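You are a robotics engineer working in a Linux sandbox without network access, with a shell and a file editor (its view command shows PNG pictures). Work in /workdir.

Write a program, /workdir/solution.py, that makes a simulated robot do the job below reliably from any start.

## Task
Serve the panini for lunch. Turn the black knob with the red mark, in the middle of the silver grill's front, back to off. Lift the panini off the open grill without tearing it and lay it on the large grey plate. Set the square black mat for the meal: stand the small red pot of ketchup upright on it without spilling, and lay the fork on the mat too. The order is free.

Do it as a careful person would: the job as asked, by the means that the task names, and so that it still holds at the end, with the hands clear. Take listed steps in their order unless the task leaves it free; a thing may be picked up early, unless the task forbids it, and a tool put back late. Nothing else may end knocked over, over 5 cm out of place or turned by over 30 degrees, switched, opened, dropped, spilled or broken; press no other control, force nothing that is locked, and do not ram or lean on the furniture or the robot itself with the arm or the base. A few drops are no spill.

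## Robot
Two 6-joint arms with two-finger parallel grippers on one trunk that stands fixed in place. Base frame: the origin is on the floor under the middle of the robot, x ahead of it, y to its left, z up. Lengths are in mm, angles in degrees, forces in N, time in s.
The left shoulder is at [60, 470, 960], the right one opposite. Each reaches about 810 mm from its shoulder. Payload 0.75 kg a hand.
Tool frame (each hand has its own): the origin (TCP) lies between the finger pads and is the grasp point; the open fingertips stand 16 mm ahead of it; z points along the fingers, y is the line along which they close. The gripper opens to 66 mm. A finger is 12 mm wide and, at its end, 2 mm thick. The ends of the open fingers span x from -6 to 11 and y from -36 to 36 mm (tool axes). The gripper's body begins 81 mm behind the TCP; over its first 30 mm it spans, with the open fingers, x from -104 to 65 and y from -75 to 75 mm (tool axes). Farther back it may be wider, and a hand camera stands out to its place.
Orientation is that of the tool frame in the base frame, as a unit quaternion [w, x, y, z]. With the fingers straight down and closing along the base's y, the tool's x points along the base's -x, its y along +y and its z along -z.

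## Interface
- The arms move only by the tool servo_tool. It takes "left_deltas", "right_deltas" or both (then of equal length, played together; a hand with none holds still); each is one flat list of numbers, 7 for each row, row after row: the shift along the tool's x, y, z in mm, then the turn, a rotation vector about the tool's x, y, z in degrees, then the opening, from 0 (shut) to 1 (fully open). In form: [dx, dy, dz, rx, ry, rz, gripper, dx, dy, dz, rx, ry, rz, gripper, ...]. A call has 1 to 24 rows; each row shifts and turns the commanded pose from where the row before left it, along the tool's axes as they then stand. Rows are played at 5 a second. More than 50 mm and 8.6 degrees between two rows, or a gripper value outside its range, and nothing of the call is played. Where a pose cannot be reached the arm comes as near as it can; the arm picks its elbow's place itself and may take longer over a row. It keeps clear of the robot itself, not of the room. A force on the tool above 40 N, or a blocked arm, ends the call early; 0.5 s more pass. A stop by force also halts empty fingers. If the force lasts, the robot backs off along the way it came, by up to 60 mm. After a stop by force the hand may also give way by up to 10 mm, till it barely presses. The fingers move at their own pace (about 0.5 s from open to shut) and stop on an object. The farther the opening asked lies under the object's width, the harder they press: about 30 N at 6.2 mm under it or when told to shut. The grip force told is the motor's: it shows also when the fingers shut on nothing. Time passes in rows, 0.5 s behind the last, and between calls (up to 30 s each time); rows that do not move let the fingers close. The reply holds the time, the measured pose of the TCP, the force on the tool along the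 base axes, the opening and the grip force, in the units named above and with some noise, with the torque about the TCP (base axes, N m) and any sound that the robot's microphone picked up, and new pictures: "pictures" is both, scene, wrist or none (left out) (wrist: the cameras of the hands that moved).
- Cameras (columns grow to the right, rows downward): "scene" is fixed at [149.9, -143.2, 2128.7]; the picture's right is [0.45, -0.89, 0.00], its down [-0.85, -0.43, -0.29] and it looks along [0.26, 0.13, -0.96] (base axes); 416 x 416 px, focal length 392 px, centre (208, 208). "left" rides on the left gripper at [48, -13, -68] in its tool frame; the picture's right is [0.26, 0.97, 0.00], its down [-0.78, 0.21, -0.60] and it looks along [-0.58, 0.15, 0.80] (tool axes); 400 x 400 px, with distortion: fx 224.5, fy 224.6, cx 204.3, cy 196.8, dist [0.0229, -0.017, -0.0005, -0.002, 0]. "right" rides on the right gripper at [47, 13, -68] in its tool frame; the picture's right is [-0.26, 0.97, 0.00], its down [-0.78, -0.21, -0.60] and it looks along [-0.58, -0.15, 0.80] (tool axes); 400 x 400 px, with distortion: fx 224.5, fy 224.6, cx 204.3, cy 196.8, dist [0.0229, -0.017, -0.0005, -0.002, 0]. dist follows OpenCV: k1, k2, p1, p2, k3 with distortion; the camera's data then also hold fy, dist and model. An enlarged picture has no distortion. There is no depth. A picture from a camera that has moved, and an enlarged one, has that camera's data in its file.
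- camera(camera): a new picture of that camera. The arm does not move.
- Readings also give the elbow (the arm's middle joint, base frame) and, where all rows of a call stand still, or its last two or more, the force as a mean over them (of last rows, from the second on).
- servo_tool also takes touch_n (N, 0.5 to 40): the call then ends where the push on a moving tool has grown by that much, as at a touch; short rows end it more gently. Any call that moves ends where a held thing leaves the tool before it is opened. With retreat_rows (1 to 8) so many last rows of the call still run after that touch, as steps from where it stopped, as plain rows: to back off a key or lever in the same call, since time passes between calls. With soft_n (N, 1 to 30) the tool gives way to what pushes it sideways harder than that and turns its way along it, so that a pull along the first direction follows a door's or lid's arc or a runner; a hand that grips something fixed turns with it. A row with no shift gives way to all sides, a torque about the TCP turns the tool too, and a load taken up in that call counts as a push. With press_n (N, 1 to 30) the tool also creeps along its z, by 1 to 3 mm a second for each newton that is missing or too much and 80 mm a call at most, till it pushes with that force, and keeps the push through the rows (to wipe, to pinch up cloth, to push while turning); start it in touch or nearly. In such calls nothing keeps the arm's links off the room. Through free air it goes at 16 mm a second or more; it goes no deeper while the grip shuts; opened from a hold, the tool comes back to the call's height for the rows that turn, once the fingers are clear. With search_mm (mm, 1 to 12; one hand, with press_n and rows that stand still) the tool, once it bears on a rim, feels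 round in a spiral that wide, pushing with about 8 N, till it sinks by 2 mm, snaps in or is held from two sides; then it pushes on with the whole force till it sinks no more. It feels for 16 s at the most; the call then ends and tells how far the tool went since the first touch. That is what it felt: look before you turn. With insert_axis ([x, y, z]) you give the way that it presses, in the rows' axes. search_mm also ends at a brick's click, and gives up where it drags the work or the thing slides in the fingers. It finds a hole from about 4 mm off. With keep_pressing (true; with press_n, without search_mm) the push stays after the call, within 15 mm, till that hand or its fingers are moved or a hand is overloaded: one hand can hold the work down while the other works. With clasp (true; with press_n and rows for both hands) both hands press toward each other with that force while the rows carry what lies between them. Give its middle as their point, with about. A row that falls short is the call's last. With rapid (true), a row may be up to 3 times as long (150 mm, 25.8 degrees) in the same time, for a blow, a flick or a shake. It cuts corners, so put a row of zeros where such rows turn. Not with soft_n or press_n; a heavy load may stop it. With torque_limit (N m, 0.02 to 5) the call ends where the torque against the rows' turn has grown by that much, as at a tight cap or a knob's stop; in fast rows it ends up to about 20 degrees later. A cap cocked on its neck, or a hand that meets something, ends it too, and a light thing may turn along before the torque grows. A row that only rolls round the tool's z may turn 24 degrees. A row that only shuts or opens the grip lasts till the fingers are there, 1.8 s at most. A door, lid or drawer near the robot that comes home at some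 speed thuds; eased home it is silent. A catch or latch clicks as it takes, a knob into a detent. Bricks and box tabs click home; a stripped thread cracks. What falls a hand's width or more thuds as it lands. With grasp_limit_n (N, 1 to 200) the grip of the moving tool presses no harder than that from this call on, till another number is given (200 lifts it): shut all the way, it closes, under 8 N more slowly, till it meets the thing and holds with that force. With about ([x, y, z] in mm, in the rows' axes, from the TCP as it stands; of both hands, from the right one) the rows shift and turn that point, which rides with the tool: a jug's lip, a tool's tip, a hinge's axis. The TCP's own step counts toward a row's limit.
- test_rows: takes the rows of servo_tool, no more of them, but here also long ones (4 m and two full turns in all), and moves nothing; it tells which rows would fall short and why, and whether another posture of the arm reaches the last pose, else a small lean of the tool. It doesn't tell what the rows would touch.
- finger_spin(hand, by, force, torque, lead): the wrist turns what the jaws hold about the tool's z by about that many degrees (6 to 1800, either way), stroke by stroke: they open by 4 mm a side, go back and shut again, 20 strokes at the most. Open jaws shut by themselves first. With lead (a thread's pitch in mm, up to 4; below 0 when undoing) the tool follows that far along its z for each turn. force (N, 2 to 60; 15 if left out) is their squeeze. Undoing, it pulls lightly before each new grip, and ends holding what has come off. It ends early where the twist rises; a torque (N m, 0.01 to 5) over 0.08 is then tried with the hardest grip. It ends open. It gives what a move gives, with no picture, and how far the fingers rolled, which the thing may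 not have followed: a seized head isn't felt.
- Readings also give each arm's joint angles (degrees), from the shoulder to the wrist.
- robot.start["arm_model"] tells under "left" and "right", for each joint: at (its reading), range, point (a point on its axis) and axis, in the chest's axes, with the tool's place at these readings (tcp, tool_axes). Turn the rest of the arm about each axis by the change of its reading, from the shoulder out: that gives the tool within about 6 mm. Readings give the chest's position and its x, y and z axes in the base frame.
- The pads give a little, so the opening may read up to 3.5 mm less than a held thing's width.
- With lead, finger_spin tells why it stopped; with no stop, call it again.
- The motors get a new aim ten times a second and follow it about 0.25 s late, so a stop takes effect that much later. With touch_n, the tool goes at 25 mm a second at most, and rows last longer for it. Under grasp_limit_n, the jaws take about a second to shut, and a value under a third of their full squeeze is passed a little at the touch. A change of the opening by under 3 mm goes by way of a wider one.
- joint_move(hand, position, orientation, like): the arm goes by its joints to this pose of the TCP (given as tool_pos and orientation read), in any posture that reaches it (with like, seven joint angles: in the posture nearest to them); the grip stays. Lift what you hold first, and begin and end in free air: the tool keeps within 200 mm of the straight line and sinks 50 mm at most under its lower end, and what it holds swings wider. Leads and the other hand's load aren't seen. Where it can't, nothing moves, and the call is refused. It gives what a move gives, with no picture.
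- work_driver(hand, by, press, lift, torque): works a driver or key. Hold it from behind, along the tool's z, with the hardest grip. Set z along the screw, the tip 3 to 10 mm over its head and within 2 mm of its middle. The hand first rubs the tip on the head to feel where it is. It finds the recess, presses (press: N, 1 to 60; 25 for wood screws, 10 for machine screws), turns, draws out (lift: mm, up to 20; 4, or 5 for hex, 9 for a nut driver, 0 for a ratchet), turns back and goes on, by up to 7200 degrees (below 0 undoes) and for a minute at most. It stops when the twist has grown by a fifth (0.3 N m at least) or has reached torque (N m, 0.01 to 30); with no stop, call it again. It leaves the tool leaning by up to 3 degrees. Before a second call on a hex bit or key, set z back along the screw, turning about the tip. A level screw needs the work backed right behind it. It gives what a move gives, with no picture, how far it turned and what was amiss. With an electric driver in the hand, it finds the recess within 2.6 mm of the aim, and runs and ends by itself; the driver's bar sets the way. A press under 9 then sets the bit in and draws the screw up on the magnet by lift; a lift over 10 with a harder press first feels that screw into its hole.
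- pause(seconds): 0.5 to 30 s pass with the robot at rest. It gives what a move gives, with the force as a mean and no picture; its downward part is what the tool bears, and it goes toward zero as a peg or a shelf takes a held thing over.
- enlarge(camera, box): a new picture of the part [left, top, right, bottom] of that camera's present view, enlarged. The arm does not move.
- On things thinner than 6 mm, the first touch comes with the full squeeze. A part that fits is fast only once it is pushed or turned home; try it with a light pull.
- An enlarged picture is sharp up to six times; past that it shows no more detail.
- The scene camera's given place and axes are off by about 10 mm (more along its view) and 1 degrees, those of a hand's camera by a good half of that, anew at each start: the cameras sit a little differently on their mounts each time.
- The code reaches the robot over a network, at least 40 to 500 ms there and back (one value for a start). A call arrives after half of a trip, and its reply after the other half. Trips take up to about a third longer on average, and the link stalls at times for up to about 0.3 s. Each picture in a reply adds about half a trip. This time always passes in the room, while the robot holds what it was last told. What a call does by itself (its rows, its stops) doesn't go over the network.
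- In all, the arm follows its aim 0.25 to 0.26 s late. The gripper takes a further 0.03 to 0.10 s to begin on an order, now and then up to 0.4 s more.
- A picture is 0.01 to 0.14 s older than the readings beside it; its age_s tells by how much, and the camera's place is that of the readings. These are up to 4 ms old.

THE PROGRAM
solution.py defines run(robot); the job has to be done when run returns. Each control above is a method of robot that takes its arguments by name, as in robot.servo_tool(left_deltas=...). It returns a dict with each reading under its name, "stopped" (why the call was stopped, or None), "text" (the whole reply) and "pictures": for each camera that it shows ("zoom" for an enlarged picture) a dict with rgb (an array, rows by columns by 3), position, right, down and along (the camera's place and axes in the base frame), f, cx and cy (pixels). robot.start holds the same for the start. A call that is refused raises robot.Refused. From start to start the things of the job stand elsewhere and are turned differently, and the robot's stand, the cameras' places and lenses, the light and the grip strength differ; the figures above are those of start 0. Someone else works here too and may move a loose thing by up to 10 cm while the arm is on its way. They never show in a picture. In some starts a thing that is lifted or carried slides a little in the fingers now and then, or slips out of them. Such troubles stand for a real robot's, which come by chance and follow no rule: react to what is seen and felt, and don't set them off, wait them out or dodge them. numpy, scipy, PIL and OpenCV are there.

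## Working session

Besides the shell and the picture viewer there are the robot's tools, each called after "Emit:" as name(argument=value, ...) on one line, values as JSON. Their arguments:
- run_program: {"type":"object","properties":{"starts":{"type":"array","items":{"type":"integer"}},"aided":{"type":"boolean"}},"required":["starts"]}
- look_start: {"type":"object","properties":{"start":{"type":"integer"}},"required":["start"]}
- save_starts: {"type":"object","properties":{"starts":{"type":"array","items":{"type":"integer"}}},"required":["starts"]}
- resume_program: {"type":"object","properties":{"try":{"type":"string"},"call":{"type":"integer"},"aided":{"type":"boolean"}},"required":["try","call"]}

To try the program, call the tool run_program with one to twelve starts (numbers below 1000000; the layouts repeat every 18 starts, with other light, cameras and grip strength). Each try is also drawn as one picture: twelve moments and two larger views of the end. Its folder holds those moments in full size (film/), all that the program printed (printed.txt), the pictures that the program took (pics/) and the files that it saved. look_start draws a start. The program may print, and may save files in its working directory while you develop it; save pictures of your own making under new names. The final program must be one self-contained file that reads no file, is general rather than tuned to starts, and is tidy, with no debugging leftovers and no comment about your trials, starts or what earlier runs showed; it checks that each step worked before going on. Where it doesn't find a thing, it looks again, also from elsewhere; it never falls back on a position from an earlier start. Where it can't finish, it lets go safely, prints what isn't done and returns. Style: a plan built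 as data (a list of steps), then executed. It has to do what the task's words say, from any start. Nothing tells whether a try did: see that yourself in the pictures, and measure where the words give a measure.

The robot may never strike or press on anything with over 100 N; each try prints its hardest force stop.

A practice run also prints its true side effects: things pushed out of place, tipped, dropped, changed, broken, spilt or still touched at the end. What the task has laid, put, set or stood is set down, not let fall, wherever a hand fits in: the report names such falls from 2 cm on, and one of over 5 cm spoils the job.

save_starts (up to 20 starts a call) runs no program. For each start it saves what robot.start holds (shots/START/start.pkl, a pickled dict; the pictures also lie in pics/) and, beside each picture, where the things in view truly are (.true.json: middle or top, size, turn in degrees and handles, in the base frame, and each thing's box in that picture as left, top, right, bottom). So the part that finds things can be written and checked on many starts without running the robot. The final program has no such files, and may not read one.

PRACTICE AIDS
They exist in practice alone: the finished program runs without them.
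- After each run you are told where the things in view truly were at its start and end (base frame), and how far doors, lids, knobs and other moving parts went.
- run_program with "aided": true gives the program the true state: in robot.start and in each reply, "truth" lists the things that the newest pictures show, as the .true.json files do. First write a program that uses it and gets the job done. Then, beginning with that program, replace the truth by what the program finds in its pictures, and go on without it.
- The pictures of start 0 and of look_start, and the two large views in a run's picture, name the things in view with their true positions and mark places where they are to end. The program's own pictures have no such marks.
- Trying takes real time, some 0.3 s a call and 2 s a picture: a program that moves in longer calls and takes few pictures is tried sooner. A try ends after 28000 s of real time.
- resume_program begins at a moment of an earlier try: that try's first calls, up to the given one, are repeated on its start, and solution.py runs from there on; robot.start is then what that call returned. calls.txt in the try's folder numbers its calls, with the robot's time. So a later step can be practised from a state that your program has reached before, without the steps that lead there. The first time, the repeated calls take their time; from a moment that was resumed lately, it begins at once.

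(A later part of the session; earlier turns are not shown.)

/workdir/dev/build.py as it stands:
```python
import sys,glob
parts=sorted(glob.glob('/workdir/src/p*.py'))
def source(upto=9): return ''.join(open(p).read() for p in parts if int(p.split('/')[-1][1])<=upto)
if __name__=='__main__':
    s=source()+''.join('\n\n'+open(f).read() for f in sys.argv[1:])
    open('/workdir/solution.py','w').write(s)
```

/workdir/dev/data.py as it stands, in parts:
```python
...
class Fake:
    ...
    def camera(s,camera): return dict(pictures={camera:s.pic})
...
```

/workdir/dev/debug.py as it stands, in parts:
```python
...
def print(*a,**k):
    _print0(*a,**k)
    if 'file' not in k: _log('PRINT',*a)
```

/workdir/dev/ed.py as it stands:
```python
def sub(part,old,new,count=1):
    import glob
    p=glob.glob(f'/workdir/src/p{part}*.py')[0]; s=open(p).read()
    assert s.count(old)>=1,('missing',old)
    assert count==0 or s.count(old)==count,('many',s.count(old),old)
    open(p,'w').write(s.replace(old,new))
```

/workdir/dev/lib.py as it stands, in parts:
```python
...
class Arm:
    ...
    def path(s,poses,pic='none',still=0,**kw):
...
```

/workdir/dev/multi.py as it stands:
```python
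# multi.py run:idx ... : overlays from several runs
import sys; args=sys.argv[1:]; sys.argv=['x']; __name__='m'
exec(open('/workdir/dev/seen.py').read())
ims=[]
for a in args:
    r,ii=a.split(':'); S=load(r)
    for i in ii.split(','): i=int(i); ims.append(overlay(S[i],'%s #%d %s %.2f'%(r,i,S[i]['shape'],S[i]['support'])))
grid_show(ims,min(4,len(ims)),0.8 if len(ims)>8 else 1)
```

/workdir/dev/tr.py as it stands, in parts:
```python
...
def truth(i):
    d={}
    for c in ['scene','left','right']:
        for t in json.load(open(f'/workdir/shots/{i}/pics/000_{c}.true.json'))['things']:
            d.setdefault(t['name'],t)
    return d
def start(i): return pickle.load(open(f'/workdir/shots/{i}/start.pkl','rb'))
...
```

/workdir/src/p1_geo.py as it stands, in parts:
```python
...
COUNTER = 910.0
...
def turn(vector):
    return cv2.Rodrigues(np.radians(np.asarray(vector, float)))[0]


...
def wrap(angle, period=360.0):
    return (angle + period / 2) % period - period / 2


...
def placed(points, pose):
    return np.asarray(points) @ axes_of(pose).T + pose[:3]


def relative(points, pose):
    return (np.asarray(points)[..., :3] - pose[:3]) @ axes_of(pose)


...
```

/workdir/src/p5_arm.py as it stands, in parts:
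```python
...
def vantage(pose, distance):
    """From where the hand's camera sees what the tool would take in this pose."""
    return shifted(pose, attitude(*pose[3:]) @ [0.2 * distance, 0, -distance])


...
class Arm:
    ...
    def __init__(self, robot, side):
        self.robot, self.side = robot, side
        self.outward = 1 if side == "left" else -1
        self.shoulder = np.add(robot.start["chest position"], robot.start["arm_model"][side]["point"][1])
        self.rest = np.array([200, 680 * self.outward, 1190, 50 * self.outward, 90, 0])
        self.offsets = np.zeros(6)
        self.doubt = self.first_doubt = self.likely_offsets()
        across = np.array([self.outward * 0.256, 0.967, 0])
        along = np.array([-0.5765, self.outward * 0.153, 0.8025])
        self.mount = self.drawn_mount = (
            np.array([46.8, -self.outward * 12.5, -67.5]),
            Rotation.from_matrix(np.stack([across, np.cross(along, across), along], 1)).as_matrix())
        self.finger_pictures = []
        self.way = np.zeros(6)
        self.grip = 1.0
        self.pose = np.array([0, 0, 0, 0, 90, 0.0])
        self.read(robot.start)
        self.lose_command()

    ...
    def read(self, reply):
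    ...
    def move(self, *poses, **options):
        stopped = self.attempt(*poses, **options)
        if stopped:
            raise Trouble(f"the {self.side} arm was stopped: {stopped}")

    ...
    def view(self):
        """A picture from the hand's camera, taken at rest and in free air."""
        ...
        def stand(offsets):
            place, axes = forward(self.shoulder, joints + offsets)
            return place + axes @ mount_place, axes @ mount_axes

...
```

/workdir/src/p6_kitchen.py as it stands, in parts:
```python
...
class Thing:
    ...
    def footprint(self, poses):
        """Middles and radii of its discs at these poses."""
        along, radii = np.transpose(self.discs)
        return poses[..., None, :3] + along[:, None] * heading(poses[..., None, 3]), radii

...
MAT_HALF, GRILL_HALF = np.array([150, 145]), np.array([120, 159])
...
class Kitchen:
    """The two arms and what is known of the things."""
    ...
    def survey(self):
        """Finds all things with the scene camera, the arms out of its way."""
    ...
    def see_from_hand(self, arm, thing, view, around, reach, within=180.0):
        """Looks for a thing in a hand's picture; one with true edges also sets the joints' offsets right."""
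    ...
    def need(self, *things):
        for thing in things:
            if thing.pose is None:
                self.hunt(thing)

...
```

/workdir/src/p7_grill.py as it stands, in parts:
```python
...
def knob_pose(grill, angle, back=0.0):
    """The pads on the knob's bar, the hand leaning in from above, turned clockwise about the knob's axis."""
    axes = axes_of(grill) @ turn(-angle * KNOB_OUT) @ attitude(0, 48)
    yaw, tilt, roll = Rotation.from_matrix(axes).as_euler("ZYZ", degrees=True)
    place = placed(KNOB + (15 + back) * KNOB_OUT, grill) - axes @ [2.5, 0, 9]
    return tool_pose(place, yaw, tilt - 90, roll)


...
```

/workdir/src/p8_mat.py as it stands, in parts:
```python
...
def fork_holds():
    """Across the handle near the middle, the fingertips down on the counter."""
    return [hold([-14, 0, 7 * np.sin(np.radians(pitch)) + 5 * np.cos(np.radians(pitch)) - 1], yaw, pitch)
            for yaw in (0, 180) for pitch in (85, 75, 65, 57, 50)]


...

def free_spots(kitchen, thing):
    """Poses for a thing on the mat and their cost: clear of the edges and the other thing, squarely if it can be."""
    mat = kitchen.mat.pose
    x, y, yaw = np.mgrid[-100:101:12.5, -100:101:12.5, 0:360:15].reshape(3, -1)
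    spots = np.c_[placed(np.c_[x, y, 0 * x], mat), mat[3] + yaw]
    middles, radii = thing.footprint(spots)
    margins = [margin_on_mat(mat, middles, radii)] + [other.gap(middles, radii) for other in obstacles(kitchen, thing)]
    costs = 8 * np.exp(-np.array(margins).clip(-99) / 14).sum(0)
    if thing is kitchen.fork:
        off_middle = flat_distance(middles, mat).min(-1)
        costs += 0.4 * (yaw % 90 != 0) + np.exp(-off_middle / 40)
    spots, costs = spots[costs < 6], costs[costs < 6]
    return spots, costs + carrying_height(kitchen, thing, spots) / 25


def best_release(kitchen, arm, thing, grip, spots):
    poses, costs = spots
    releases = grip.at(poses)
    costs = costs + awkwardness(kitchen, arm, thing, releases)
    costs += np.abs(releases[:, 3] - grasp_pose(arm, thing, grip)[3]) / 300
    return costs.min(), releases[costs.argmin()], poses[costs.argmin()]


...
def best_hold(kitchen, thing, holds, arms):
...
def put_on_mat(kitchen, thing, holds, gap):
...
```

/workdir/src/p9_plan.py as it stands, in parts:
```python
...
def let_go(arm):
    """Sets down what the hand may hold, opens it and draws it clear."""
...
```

View /workdir/runs/023_start58/film.png

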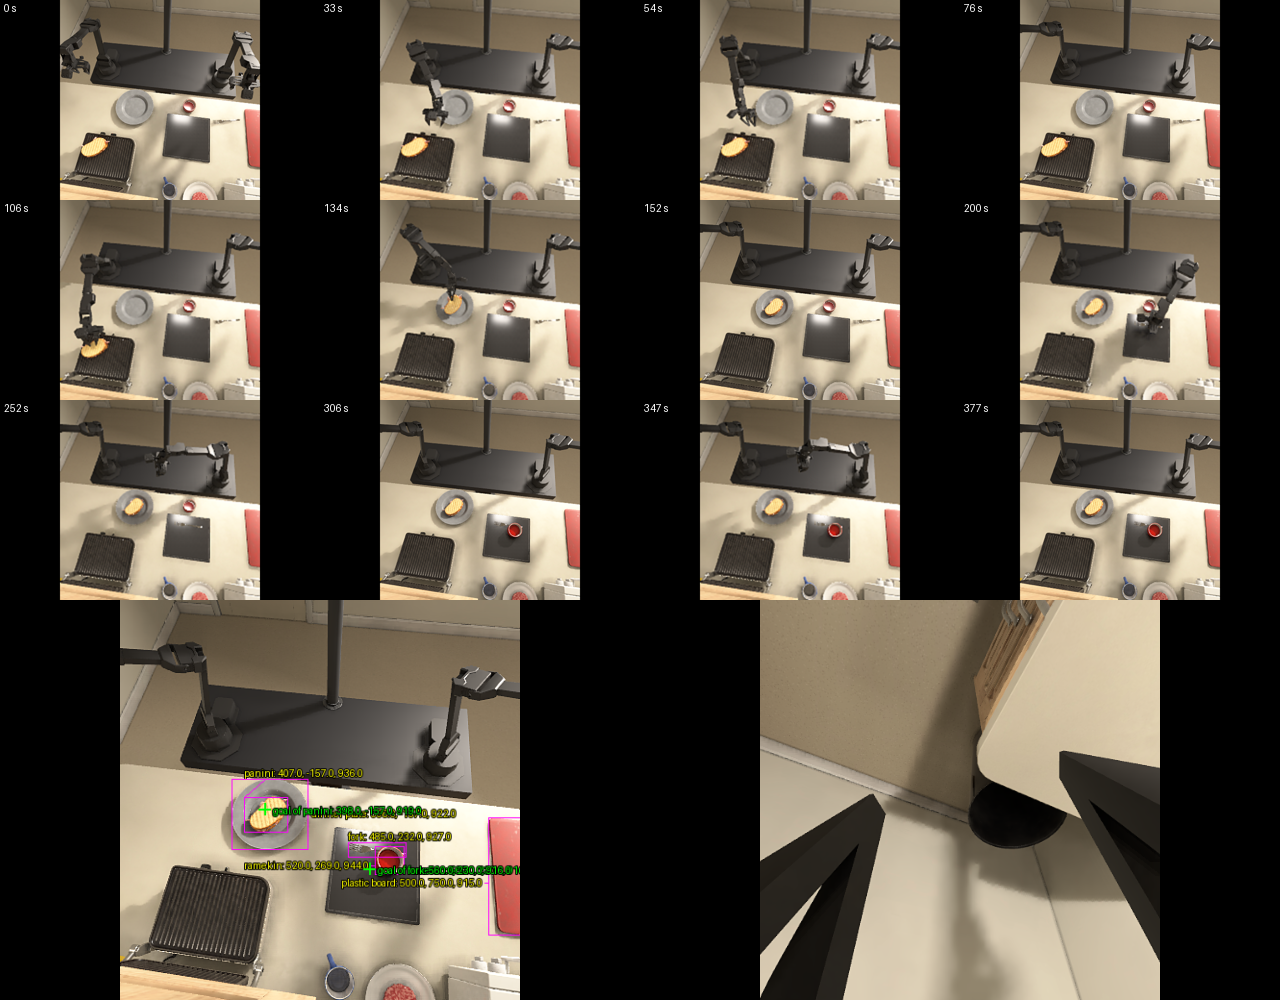

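```bash
cd /workdir && grep -n "FORK\|PRINT\|put_on_mat\|close_in\|let_go\|STOP\|PLATE scene 0.3" runs/023_start59/log.txt | cut -c1-175 | sed -n 3,62p | cut -d: -f2-; python dev/seen.py 023_start59 26 37 38 44 45 46 47 
```

```text
 85 144.9    SEE#26 PLATE scene 0.32 [ 448.7 -114.4  916.8    0. ] from [426. -89. 917.   0.] offs [ 0.   0.  19.4  0.   0.  -0. ] 0.0s
106 169.7    SEE#34 FORK scene 0.89 [ 352.   552.   910.  -145.2] from [540.   0. 910.   0.] offs [0. 0. 0. 0. 0. 0.] 10.9s
107 191.0 l put_on_mat:1098 [ 467.  325. 1160.  -20.   70.    0.] off [ 0.2  2.5 -0.1] w 66.1/66 g 0.0 F [-14.   5. -10.] 
111 197.4 l close_in:1082 [ 209.  507. 1093.   14.   70.    0.] off [ 0.6 -0.9 -1.1] w 66.1/66 g 0.0 F [ 7. -1.  8.] 
113 198.7    SEE#36 FORK hand 0.96 [ 350.8  533.7  910.  -149.6] from [ 355.  544.  910. -145.] offs [-0.9  0.1  0.4  2.5 -0.1  1.5] 0.4s
114 201.6 l close_in:1087 [ 268.  485. 1021.   30.   65.    0.] off [-1.4 -0.1 -1.2] w 66.1/66 g 0.1 F [-2.  3.  8.] 
116 202.9    SEE#37 FORK hand 0.99 [ 360.8  533.7  910.  -149.6] from [ 351.  534.  910. -150.] offs [-0.8  0.1  0.4  2.4 -0.1  1.4] 0.3s
117 205.3 l close_in:1087 [302. 499. 972.  30.  65.   0.] off [-2.7  0.6 -2. ] w 66.1/66 g 0.1 F [-1. -1.  7.] 
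119 206.6    SEE#38 FORK hand 0.05 [ 373.3  531.4  910.  -146.6] from [ 353.  529.  910. -150.] offs [-0.8  0.1  0.4  2.3 -0.1  1.3] 0.3s
119 206.6 PRINT lay the fork on the mat: the left hand does not see the fork where it was
120 209.0 l let_go:1156 [302. 499. 972.  30.  65.   0.] off [-2.6  1.3 -4.5] w 66.1/66 g 0.0 F [-4.  0.  5.] 
121 210.8 l let_go:1157 [ 284.  489. 1017.   30.   65.    0.] off [-0.4 -0.  -1.6] w 66.1/66 g 0.0 F [ 4.  1. -8.] 
122 212.6 l let_go:1158 [ 284.  489. 1100.   30.   65.    0.] off [ 0.1 -0.7 -1.3] w 66.1/66 g 0.0 F [-8.  0. -9.] 
133 214.7    SEE#44 FORK scene 0.73 [332.  478.  910.   29.6] from [540.   0. 910.   0.] offs [0. 0. 0. 0. 0. 0.] 15.5s
134 233.4 l close_in:1082 [ 185.  470. 1093.   -0.   70.    0.] off [-0.  -0.1 -1.4] w 66.1/66 g 0.0 F [6. 3. 8.] 
136 234.7    SEE#45 FORK hand 0.72 [346.8 461.7 910.   38.5] from [335. 470. 910.  30.] offs [-0.8  0.1  0.3  2.2 -0.1  1.3] 0.3s
137 238.3 l close_in:1087 [ 250.  385. 1021.   39.   65.    0.] off [-2.6 -2.2  1.9] w 66.1/66 g 0.0 F [-0.  2.  6.] 
139 239.6    SEE#46 FORK hand 0.70 [354.8 461.7 910.   34.1] from [347. 462. 910.  39.] offs [-0.7  0.1  0.3  2.1 -0.1  1.2] 0.2s
140 241.9 l close_in:1087 [277. 409. 972.  34.  65.   0.] off [-2.5 -0.7 -0. ] w 66.1/66 g 0.0 F [-2. -0.  6.] 
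142 243.2    SEE#47 FORK hand 0.66 [355.9 455.8 910.   31.1] from [350. 458. 910.  34.] offs [-0.7  0.1  0.3  2.  -0.1  1.2] 0.1s
143 245.2 l put_on_mat:1105 [325. 437. 963.  31.  65.   0.] off [-0.1 -1.8 -0.1] w 44.2/44 g 0.1 F [-11.   2.  -2.] 
144 247.2 l put_on_mat:1106 [339. 446. 927.  31.  65.   0.] off [-1.2 -0.5  1. ] w 43.8/44 g 0.1 F [-5. -3. 15.] 
145 248.3 STOP stopped in row 1 (left hand): the force on the tool passed its limit at 40 N (the readings are from after the stop); the commanded pose is now the measured 
145 248.3 l put_on_mat:1107 [339. 446. 927.  31.  65.   0.] off [-1.4  1.6  1.3] w 25.7/0 g 0.0 F [-5.  1.  2.] stopped in row 1 (left hand): the force on the tool passed 
145 248.3 PRINT lay the fork on the mat: the fingers have not got the fork
146 249.8 l let_go:1155 [338. 447. 925.  32.  65.   1.] off [ 2.  -1.5  3. ] w 5.8/0 g 19.8 F [1. 1. 6.] 
147 251.2 l let_go:1156 [338. 447. 925.  32.  65.   1.] off [ 2.1 -1.7  2.9] w 25.8/26 g 0.1 F [-4.  2.  3.] 
148 253.1 l let_go:1157 [320. 436. 970.  32.  65.   1.] off [ 2.1 -2.6  3.5] w 25.8/26 g 0.1 F [  3.   0. -10.] 
149 255.3 l let_go:1158 [ 320.  436. 1100.   32.   65.    1.] off [ 0.5 -3.3  3.1] w 25.8/26 g 0.1 F [-8.  2. -9.] 
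160 257.7    SEE#53 FORK scene 0.80 [336.  466.  910.   26.7] from [540.   0. 910.   0.] offs [0. 0. 0. 0. 0. 0.] 15.6s
161 277.5 l close_in:1082 [ 189.  464. 1093.   -3.   70.    0.] off [-0.2 -1.9  0.8] w 65.6/66 g 0.0 F [5. 2. 9.] 
164 279.8    SEE#54 FORK hand 0.72 [356.8 451.7 910.   35.5] from [339. 458. 910.  27.] offs [-0.7  0.1  0.3  1.9 -0.1  1.1] 0.4s
165 282.9 l close_in:1087 [ 256.  380. 1021.   36.   65.    0.] off [-0.6 -0.   0.3] w 65.6/66 g 0.0 F [-1. -0.  6.] 
167 284.2    SEE#55 FORK hand 0.69 [360.8 451.7 910.   32.6] from [357. 452. 910.  36.] offs [-0.6  0.1  0.3  1.9 -0.1  1.1] 0.2s
168 286.1 l close_in:1087 [284. 403. 972.  33.  65.   0.] off [-1.   0.5  1. ] w 65.6/66 g 0.0 F [-2. -1.  8.] 
170 287.4    SEE#56 FORK hand 0.62 [360.1 443.8 910.   31.1] from [358. 450. 910.  33.] offs [-0.6  0.1  0.3  1.8 -0.1  1.1] 0.2s
171 289.3 l put_on_mat:1105 [334. 428. 963.  31.  65.   0.] off [-0.9  0.1 -0.8] w 44.2/44 g 0.0 F [-11.   2.  -2.] 
172 291.3 l put_on_mat:1106 [348. 437. 927.  31.  65.   0.] off [-1.2 -1.4  1.2] w 43.5/44 g 0.1 F [-5. -2. 14.] 
173 292.7 l put_on_mat:1107 [348. 437. 927.  31.  65.   0.] off [ 0.2 -0.3  0.9] w 6.1/0 g 20.1 F [-2. -3. 12.] 
175 294.9 l put_on_mat:1115 [348. 437. 955.  31.  65.   0.] off [-0.7  0.8 -1.9] w 6.0/0 g 19.6 F [  3.   0. -11.] 
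176 298.8 STOP stopped in row 15 (left hand): the held thing left the tool; the commanded pose is now the measured one
176 298.8 l put_on_mat:1116 [584. 339. 955.   8.  65.   0.] off [-63.4  25.5  -8.3] w 0.1/0 g 15.2 F [18. -6. -0.] stopped in row 15 (left hand): the held thing left the t
176 298.8 PRINT lay the fork on the mat: the left arm was stopped: stopped in row 15 (left hand): the held thing left the tool; the commanded pose is now the measured one
177 300.0 l let_go:1156 [521. 364. 946.  14.  66.   1.] off [-1.3  1.5  2.3] w 19.9/20 g 0.1 F [17. -5. -2.] 
178 301.8 l let_go:1157 [501. 360. 992.  14.  66.   1.] off [-4.7 -0.1 11.4] w 19.9/20 g 0.0 F [ 1.  1. -9.] 
179 303.8 l let_go:1158 [ 501.  360. 1100.   14.   66.    1.] off [-8.6  0.  10.1] w 19.9/20 g 0.0 F [-12.   6.  -9.] 
190 307.0    SEE#63 FORK scene 0.73 [806.  614.  910.  -84.4] from [540.   0. 910.   0.] offs [0. 0. 0. 0. 0. 0.] 4.6s
191 322.7 l close_in:1082 [ 232.  346. 1093.  -36.   70.    0.] off [-10.    1.7   6.4] w 65.8/66 g 0.1 F [ 2. -0.  7.] 
195 327.4 l close_in:1087 [ 249.  294. 1055.  -40.   70.    0.] off [-0.8  3.1 -1.4] w 65.8/66 g 0.1 F [1. 2. 7.] 
198 330.5 l close_in:1087 [ 273.  273. 1002.  -40.   70.    0.] off [-0.8  2.2 -0.5] w 65.8/66 g 0.0 F [-0.  0.  7.] 
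201 333.5 l put_on_mat:1105 [296. 252. 992. -40.  70.   0.] off [-0.2  2.3  0.3] w 35.7/36 g 0.0 F [-9.  7. -2.] 
202 335.3 l put_on_mat:1106 [307. 243. 954. -40.  70.   0.] off [-0.3  1.5 -0.1] w 35.7/36 g 0.0 F [-1. -2.  8.] 
203 336.7 l put_on_mat:1107 [307. 243. 954. -40.  70.   0.] off [ 0.9  1.7 -0.5] w 5.8/0 g 19.5 F [ 2. -1.  7.] 
205 338.9 l put_on_mat:1115 [307. 243. 982. -40.  70.   0.] off [ 0.2  1.  -3.3] w 5.1/0 g 19.8 F [  1.  -4. -12.] 
206 342.9 l put_on_mat:1116 [537. 259. 982. -47.  70.   0.] off [-1.5  0.8 -0.6] w 4.6/0 g 19.5 F [-19.   5.  -8.] 
208 344.5 l put_on_mat:1115 [537. 259. 982. -47.  70.   0.] off [-0.5  0.9 -1.2] w 4.6/0 g 19.6 F [-17.   5.  -7.] 
209 345.5 l put_on_mat:1116 [537. 259. 982. -47.  70.   0.] off [-0.3  0.9 -1.2] w 4.6/0 g 20.0 F [-16.   5.  -6.] 
210 347.1 l put_on_mat:1117 [537. 259. 959. -47.  70.   0.] off [-0.1  0.5  2.6] w 4.7/0 g 19.9 F [ 4. -2.  8.] 
211 348.5 l put_on_mat:1118 [537. 259. 959. -47.  70.   0.] off [-0.4  0.6  1. ] w 22.4/23 g 0.1 F [ 2. -1.  6.] 
212 350.1 l put_on_mat:1119 [ 527.  270. 1002.  -47.   70.    0.] off [ 0.4  0.7 -1.1] w 22.4/23 g 0.0 F [ 1. -2. -8.] 
```

View /workdir/v/a.png

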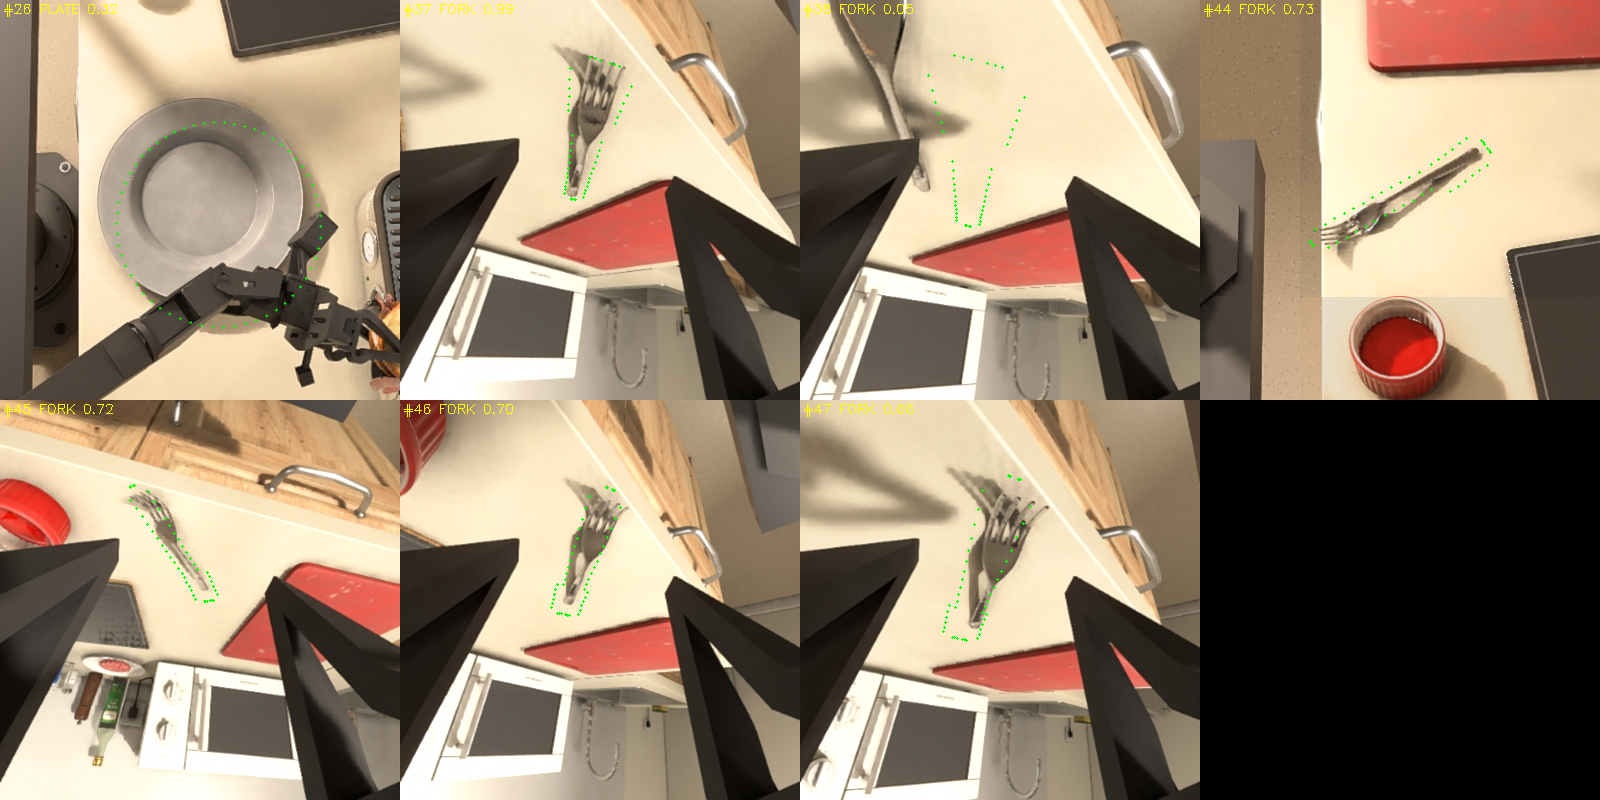

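```bash
cd /workdir && python dev/multi.py 023_start55:11,36,37,38,46,47 023_start56:11,25 023_start45:1,5 023_start40:4 023_start58:46; for s in 55 56; do sed -n 17,32p runs/023_start$s/log.txt | cut -c1-150; done
```

```text
 25  29.1    SEE#9 GRILL_FRONT hand 0.94 [ 752.9 -354.5 1004.    -0.6] from [ 754. -353. 1004.   -1.] offs [ 0.  -0.1 -0.4  0.5  0.1 -1.9] 0.1s
 26  30.5 r turn_knob_off:861 [ 577. -350.  973.  -10.   47.  -16.] off [-2.1 -0.2  1.9] w 62.1/62 g 0.1 F [2. 2. 7.] 
 27  31.9 r turn_knob_off:862 [ 612. -351.  967.  -10.   47.  -16.] off [-2.4  0.1  1.5] w 62.1/62 g 0.0 F [-18.  -6.  -3.] 
 28  34.2 r turn_knob_off:863 [ 612. -351.  967.  -10.   47.  -16.] off [-1.1 -0.4  1.2] w 35.3/0 g 12.6 F [-9. -3.  2.] 
 29  37.6 r turn_knob_off:866 [ 612. -346.  964.  -35.   31.  -64.] off [-1.7 -2.6  1.7] w 35.3/0 g 12.7 F [-21. -11.   2.] 
 30  39.6 r turn_knob_off:867 [ 612. -346.  964.  -35.   31.  -64.] off [-1.8 -2.6  1.7] w 55.5/55 g 0.1 F [-1. -1.  0.] 
 31  40.8 r turn_knob_off:868 [ 587. -329.  982.  -35.   31.  -64.] off [ 0.2  0.1 -1.5] w 55.5/55 g 0.1 F [17.  9. -4.] 
 32  43.9 r read_knob:830 [ 567. -352. 1000.   -1.   48.   -0.] off [-1.6 -1.1 -0.9] w 64.4/66 g 0.0 F [ 1.  1. -7.] 
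 34  45.0    SEE#10 GRILL_FRONT hand 0.91 [ 753.4 -353.  1004.    -0.5] from [ 753. -354. 1004.   -1.] offs [ 0.  -0.1 -0.4  0.6  0.  -1.8] 0.2s
 34  45.0    KNOB 40.5
 35  48.0 r turn_knob_off:858 [ 566. -372.  992.   29.   37.   53.] off [-1.5 -0.8 -0.8] w 64.4/66 g 0.0 F [3. 2. 5.] 
 37  49.1    SEE#11 GRILL_FRONT hand 0.55 [ 762.1 -339.6 1004.4   -1.2] from [ 753. -353. 1004.   -0.] offs [ 0.8  0.2 -0.8  0.   1.1 -0.6] 0.3s
 38  50.3 r turn_knob_off:861 [ 586. -340.  971.   29.   37.   53.] off [-1.7 -0.6  0.8] w 48.6/46 g 0.2 F [-15.  -1.   1.] 
 39  52.2 r turn_knob_off:862 [ 621. -341.  965.   29.   37.   53.] off [-1.9  0.1  0.8] w 46.8/46 g 4.9 F [-21.  -0.   3.] 
 40  56.7 r turn_knob_off:863 [ 621. -341.  965.   29.   37.   53.] off [ -6.3  10.3 -10.3] w 9.1/0 g 11.3 F [-12.   2.   1.] 
 41  60.0 STOP stopped in row 14 (right hand): the force on the tool passed its limit at 40 N (the readings are from after the stop); the commanded po
 25  38.9    SEE#9 GRILL_FRONT hand 0.91 [ 757.7 -404.8 1004.    -0.3] from [ 758. -402. 1004.   -0.] offs [ 0.2 -0.1 -0.6 -0.4 -0.6 -0.3] 0.1s
 26  41.1 r turn_knob_off:861 [ 582. -401.  973.  -10.   47.  -15.] off [-0.7  1.1 -1.1] w 61.9/62 g 0.1 F [1. 2. 5.] 
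 27  42.8 r turn_knob_off:862 [ 617. -402.  967.  -10.   47.  -15.] off [-1.2  0.3  1.8] w 61.9/62 g 0.0 F [-15.  -4.  -2.] 
 28  45.5 r turn_knob_off:863 [ 617. -402.  967.  -10.   47.  -15.] off [-0.4 -0.2  1.7] w 35.7/0 g 13.1 F [-8.  1.  2.] 
 29  49.2 r turn_knob_off:866 [ 616. -397.  964.  -35.   31.  -64.] off [ 0.3 -2.4  5.4] w 35.7/0 g 13.3 F [ 5. -1.  7.] 
 30  50.7 r turn_knob_off:867 [ 616. -397.  964.  -35.   31.  -64.] off [-1.1 -0.6 -0.6] w 55.7/56 g 0.1 F [-1. -2.  3.] 
 31  52.2 r turn_knob_off:868 [ 592. -380.  982.  -35.   31.  -64.] off [-0.9 -0.8 -2.4] w 55.7/56 g 0.1 F [16.  5. -4.] 
 32  55.7 r read_knob:830 [ 572. -403. 1000.   -0.   48.    0.] off [-0.7  0.   0.2] w 65.7/66 g 0.1 F [ 1.  1. -8.] 
 34  57.1    SEE#10 GRILL_FRONT hand 0.89 [ 757.9 -402.2 1003.8   -0. ] from [ 758. -405. 1004.   -0.] offs [ 0.1 -0.1 -0.6 -0.4 -0.7 -0.4] 0.1s
 34  57.1    KNOB 39.4
 35  61.2 r turn_knob_off:858 [ 571. -422.  993.   29.   37.   52.] off [ 0.5 -0.6 -0.1] w 65.7/66 g 0.0 F [-12.   2.   1.] 
 37  62.6    SEE#11 GRILL_FRONT hand 0.52 [ 763.3 -386.9 1004.2   -0.7] from [ 758. -402. 1004.   -0.] offs [ 0.8  0.  -0.7 -1.2  0.1  1.4] 0.2s
 38  65.2 r turn_knob_off:861 [ 588. -389.  971.   29.   37.   52.] off [ 1.  -1.4  1.4] w 46.0/46 g 0.1 F [-12.  -0.   2.] 
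 39  67.0 r turn_knob_off:862 [ 622. -389.  965.   29.   37.   52.] off [-0.2  0.   2.1] w 46.0/46 g 0.2 F [-13.   0.   2.] 
 40  73.2 r turn_knob_off:863 [ 622. -389.  965.   29.   37.   52.] off [-0.4 -0.3  1.3] w 39.1/0 g 12.2 F [-18.  -3.   4.] 
 41  76.9 r turn_knob_off:866 [ 622. -383.  967.   -7.   48.  -10.] off [ -3.9 -10.4  -3.3] w 18.6/0 g 11.2 F [-30. -11.  -1.] 
```

View /workdir/v/a.png

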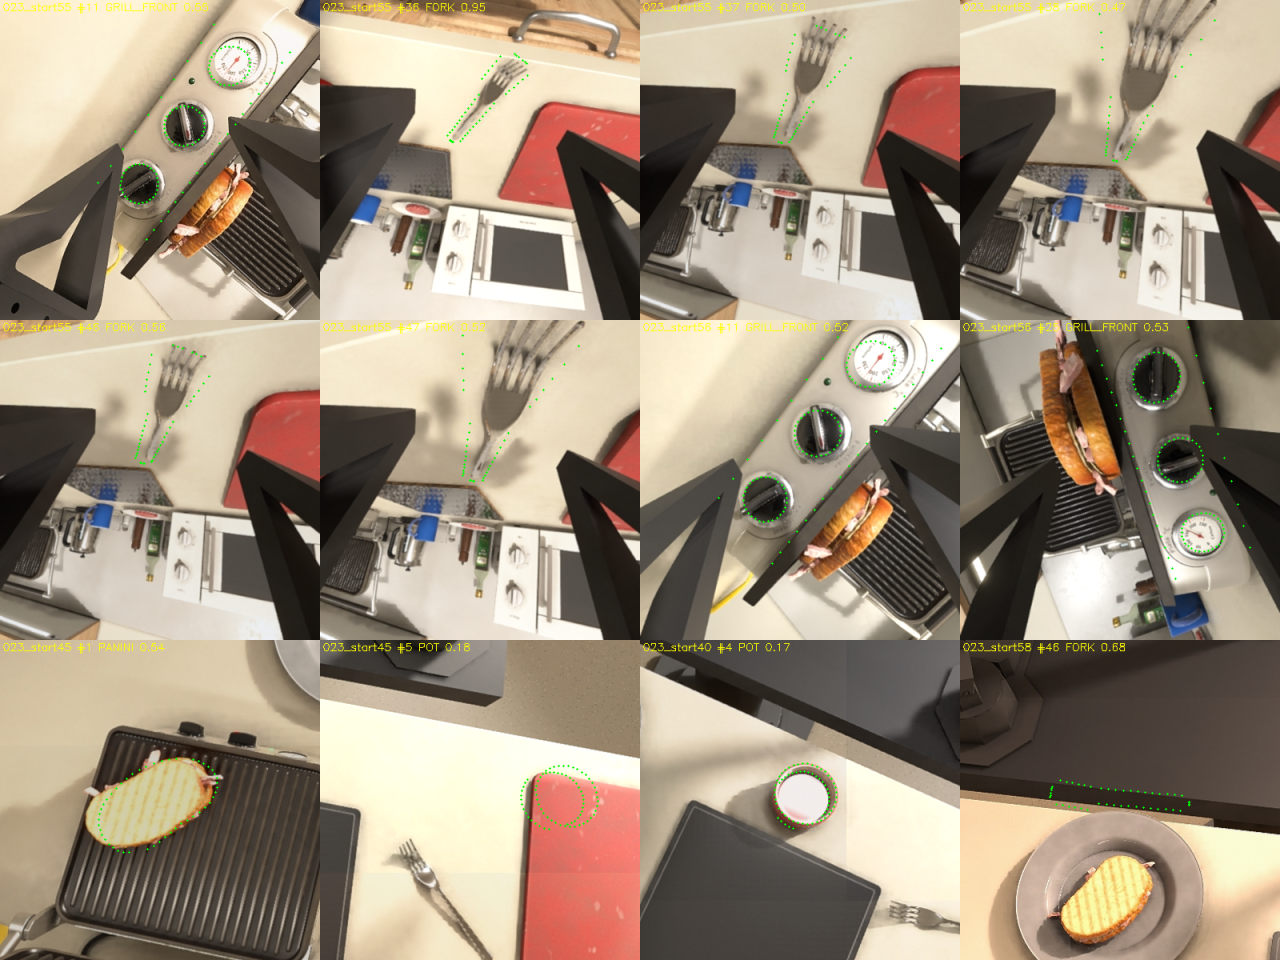

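```bash
cd /workdir && grep -h -A1 "turn_knob_off:858" runs/023_*/log.txt | grep SEE | cut -c10-110 | awk 'NR%2==0'; echo; grep -h -A1 "serve_panini:93[0-9].* 10.  -90.\] off.*66.0/66\|serve_panini:93[0-9].* 10.  -90.\] off.*65../66" runs/023_*/log.txt | grep SEE | cut -c10-140; grep -h "serve_panini.*/0 " runs/023_start5[567]/log.txt | cut -c1-130 | head -3
cat > /tmp/e2.py <<'EOF'
import sys; sys.path.insert(0,'/workdir/dev')
from ed import sub
sub(7,'''        angle = kitchen.knob_angle
        first, last, gap = (angle - 90, -52, 62) if angle > 52 else (angle, -7, 46)
        arm.move(vantage(knob_pose(kitchen.grill.pose, first), 55))
        kitchen.see_from_hand(arm, kitchen.grill, arm.view(), kitchen.grill.pose, 16, within=3)
        grill = kitchen.grill.pose
''','''        angle, grill = kitchen.knob_angle, kitchen.grill.pose
        first, last, gap = (angle - 90, -52, 62) if angle > 52 else (angle, -7, 46)
''')
EOF
python /tmp/e2.py; cat dev/tr.py; python - <<'EOF'
import json,glob
print(open(glob.glob('/workdir/shots/3/**/*scene*.true.json',recursive=True)[0]).read()[:1500] if glob.glob('/workdir/shots/3/**/*scene*.true.json',recursive=True) else glob.glob('/workdir/shots/3/*'))
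EOF
```

```text
    SEE#11 GRILL_FRONT hand 0.81 [ 750.9 -247.3 1004.1    0.4] from [ 752. -253. 1004.   -0.] offs [-
    SEE#12 GRILL_FRONT hand 0.75 [ 750.9 -251.1 1004.5    0.1] from [ 751. -251. 1004.   -0.] offs [-
    SEE#11 GRILL_FRONT hand 0.81 [ 800.4 -305.8 1004.3    0.1] from [ 801. -309. 1004.   -1.] offs [ 
    SEE#11 GRILL_FRONT hand 0.55 [ 762.1 -339.6 1004.4   -1.2] from [ 753. -353. 1004.   -0.] offs [ 
    SEE#11 GRILL_FRONT hand 0.52 [ 763.3 -386.9 1004.2   -0.7] from [ 758. -402. 1004.   -0.] offs [ 
    SEE#11 GRILL_FRONT hand 0.79 [ 754.5 -302.9 1004.1    0.2] from [ 755. -304. 1004.   -0.] offs [ 
    SEE#11 GRILL_FRONT hand 0.86 [ 752.7 -248.8 1004.1    0.1] from [ 753. -252. 1004.   -0.] offs [-
    SEE#11 GRILL_FRONT hand 0.76 [ 752.2 -244.5 1004.     0.9] from [ 753. -246. 1004.    1.] offs [ 

    SEE#25 GRILL_FRONT hand 0.83 [ 751.6 -248.3 1004.2   -0.8] from [ 754. -251. 1004.   -0.] offs [-0.2 -0.3  0.3  1.2 -0.6  2.1] 
    SEE#79 GRILL_FRONT hand 0.82 [ 747.6 -246.1 1004.    -0.6] from [ 751. -249. 1004.   -0.] offs [ 0.3 -0.4  0.7 -0.5 -0.  -0.9] 
    SEE#25 GRILL_FRONT hand 0.84 [ 800.4 -308.  1004.2   -1.2] from [ 803. -309. 1004.   -1.] offs [ 0.9 -0.2  0.3 -3.6  0.2  0.5] 
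    SEE#25 GRILL_FRONT hand 0.87 [ 753.4 -344.5 1004.3   -0.8] from [ 754. -346. 1004.   -1.] offs [ 1.1 -0.1  0.2 -1.  -1.2  0.1] 
    SEE#25 GRILL_FRONT hand 0.53 [ 761.4 -396.  1004.3   -0.5] from [ 760. -397. 1004.   -0.] offs [ 0.9 -0.3  0.1 -1.1 -2.2  1.7] 
    SEE#25 GRILL_FRONT hand 0.79 [ 753.1 -302.6 1004.1   -0.8] from [ 756. -305. 1004.   -1.] offs [ 1.  -0.7  1.2 -3.6 -1.9 -4.1] 
    SEE#25 GRILL_FRONT hand 0.86 [ 753.  -246.7 1004.1   -0.9] from [ 756. -250. 1004.   -1.] offs [-0.2 -0.1  0.2  1.1 -0.9  2.2] 
 84 118.2 r serve_panini:942 [ 618. -388. 1029.  -24.   10.  -90.] off [ 0.5 -1.3  0.2] w 33.4/0 g 4.5 F [-7. -3.  3.] 
 85 119.8 r serve_panini:951 [ 618. -388. 1074.  -24.   10.  -90.] off [ 0.2 -2.3 -6. ] w 33.2/0 g 4.0 F [ -0.   0. -12.] 
 87 124.6 r serve_panini:954 [ 418. -117. 1044.   13.   35.  -90.] off [ 0.2 -0.1 -3. ] w 29.6/0 g 5.9 F [ -8. -13.  -5.] 
import json,pickle,numpy as np
def truth(i):
    d={}
    for c in ['scene','left','right']:
        for t in json.load(open(f'/workdir/shots/{i}/pics/000_{c}.true.json'))['things']:
            d.setdefault(t['name'],t)
    return d
def start(i): return pickle.load(open(f'/workdir/shots/{i}/start.pkl','rb'))
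if __name__=='__main__':
  for i in range(18):
    d=truth(i); s=start(i)
    k=d.get('function dial'); p=d['panini']; 
    c=np.array(p['corners']); e=c[1]-c[0]
    f=lambda v:' '.join('%d'%x for x in v)
    print(i,'dial',k and (f(k['centre']),k['axis'],k['now']),'pan',f(p['centre']),'yaw %.0f'%np.degrees(np.arctan2(e[1],e[0])),'%.0f %.0f'%(np.linalg.norm(e),np.linalg.norm(c[2]-c[1])),p['top_z'],'|plate',f(d['dinner plate']['centre']),f(d['dinner plate']['size']),'|ram',f(d['ramekin']['centre']),f(d['ramekin']['size']),'|mat',f(d['table mat']['top']),d['table mat']['yaw'],'|fork',f(d['fork']['centre']),d['fork']['yaw'],f(d['fork']['size']),[n for n in d if n not in('function dial','panini','dinner plate','ramekin','table mat','fork')])
{"time_s": 0.0, "things": [{"name": "function dial", "centre": [622.0, -298.0, 957.0], "handles": [[619.0, -298.0, 958.0]], "moves": "turns", "axis": [0.98, 0.0, -0.17], "pivot": [631.0, -298.0, 956.0], "now": 80.5, "shut_open": [0.0, 80.0], "box": [316, 219, 326, 228]}, {"name": "panini", "centre": [718.0, -368.0, 1024.0], "corners": [[773.0, -400.0, 1037.0], [702.0, -302.0, 1010.0], [659.0, -338.0, 1011.0], [730.0, -434.0, 1037.0]], "top_z": 1044.0, "box": [334, 200, 383, 231]}, {"name": "dinner plate", "centre": [394.0, -169.0, 922.0], "size": [270.0, 266.0, 25.0], "yaw": 84.0, "tilt": 0, "foot_top_z": [910.0, 935.0], "box": [218, 212, 290, 285]}, {"name": "ramekin", "centre": [320.0, 214.0, 933.0], "size": [90.0, 88.0, 46.0], "yaw": -1.0, "tilt": 0, "foot_top_z": [910.0, 956.0], "box": [150, 185, 175, 210]}, {"name": "table mat", "top": [586.0, 177.0, 916.0], "size": [240.0, 232.0], "yaw": 4.0}, {"name": "fork", "centre": [500.0, 475.0, 921.0], "size": [195.0, 25.0, 22.0], "yaw": 37.0, "tilt": 0, "foot_top_z": [910.0, 932.0], "handles":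 [[478.0, 459.0, 917.0]], "box": [140, 97, 148, 146]}, {"name": "plastic board", "centre": [500.0, 700.0, 915.0], "size": [380.0, 260.0, 11.0], "yaw": 0.0, "tilt": 0, "foot_top_z": [910.0, 921.0], "box": [47, 36, 155, 136]}]}
```

```bash
cd /workdir && cat > dev/forkdata.py <<'EOF'
import pickle,traceback
_DATA=[]
class _P:
    def __init__(s,r): s.r=r; s.start=r.start; s.Refused=r.Refused; s.truth={}; s.up(r.start)
    def up(s,o):
        t=o.get('truth')
        if t:
            for x in (t['things'] if isinstance(t,dict) else t): s.truth[x['name']]=x
    def __getattr__(s,n):
        f=getattr(s.r,n)
        def g(**k):
            o=f(**k); s.up(o); return o
        return g
def _true_fork(k):
    t=k.robot.truth['fork']; return np.r_[t['centre'][:2],t['foot_top_z'][0],t['yaw'],0,0],t
def _rec(k,view,kind,around=None):
    cl=dict(zip(view.stand.__code__.co_freevars,[c.cell_contents for c in view.stand.__closure__]))
    if 'self' in cl: cl['shoulder']=cl.pop('self').shoulder
    _DATA.append(dict(picture=view.picture,plain=view.plain>0,cl=cl,offsets=view.offsets,doubt=view.doubt,kind=kind,true=_true_fork(k)[0],truth=dict(k.robot.truth),around=around,mat=k.mat.in_scene))
def run(robot):
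    robot=_P(robot); k=Kitchen(robot); rng=np.random.default_rng(int(abs(robot.start['pictures']['scene']['position'][0])*10))
    see0=Kitchen.see_from_hand; ss0=Kitchen.see_in_scene; fs0=free_spots
    def see(self,arm,thing,view,around,reach,within=180.0):
        if thing is not self.fork: return see0(self,arm,thing,view,around,reach,within)
        _rec(self,view,'hand%d'%reach,around.copy()); thing.pose=_true_fork(self)[0]; thing.pose[2]=around[2]; return True
    def ss(self,thing,view,*a):
        if thing is not self.fork: return ss0(self,thing,view,*a)
        robot.camera(camera='scene'); _rec(self,view,'scene'); p=_true_fork(self)[0]
        p[2]=self.mat.level if (np.abs(relative(placed([-14,0,0],p),self.mat.pose)[:2])<MAT_HALF+8).all() else COUNTER
        thing.pose=p; thing.in_scene=None; return True
    Kitchen.see_from_hand=see; Kitchen.see_in_scene=ss
    target=[None]
    def fs(kitchen,thing):
        return target[0],np.zeros(len(target[0]))
    globals()['free_spots']=fs
    try:
        k.survey(); k.need(k.pot)
        for n in range(5):
            while True:
                u=rng.uniform(-110,110); o=rng.uniform(-35,35)
                mat=k.mat.in_scene; ax=turn([0,0,wrap(mat[3],90)])
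                loc=[[u,148+o,0],[u,148+o,0],[-148+o,u,0],[rng.uniform(-90,60),u*0.8,0]][n%4]
                p=mat[:3]+ax@loc
                sp=np.r_[p,rng.uniform(-180,180)][None]
                if k.pot.gap(*k.fork.footprint(sp))[0]<45 or k.plate.gap(*k.fork.footprint(sp))[0]<30 or p[0]>640: continue
                target[0]=sp
                try:
                    arm,g=best_hold(k,k.fork,fork_holds(),k.arms[:1])
                except Trouble: continue
                if best_release(k,arm,k.fork,g,fs(k,k.fork))[0]<1.5: break
            try: put_on_mat(k,k.fork,fork_holds(),44)
            except Trouble as t:
                print(t)
                for a in k.arms: let_go(a)
            k.survey(); print(n,sp.round(),k.fork.pose[:4],robot.truth['fork']['tilt'])
    except BaseException: print(traceback.format_exc())
    finally: pickle.dump(_DATA,open('fork.pkl','wb'))
EOF
python dev/build.py dev/forkdata.py && python -c "import solution"
```

```text
(no output)
```

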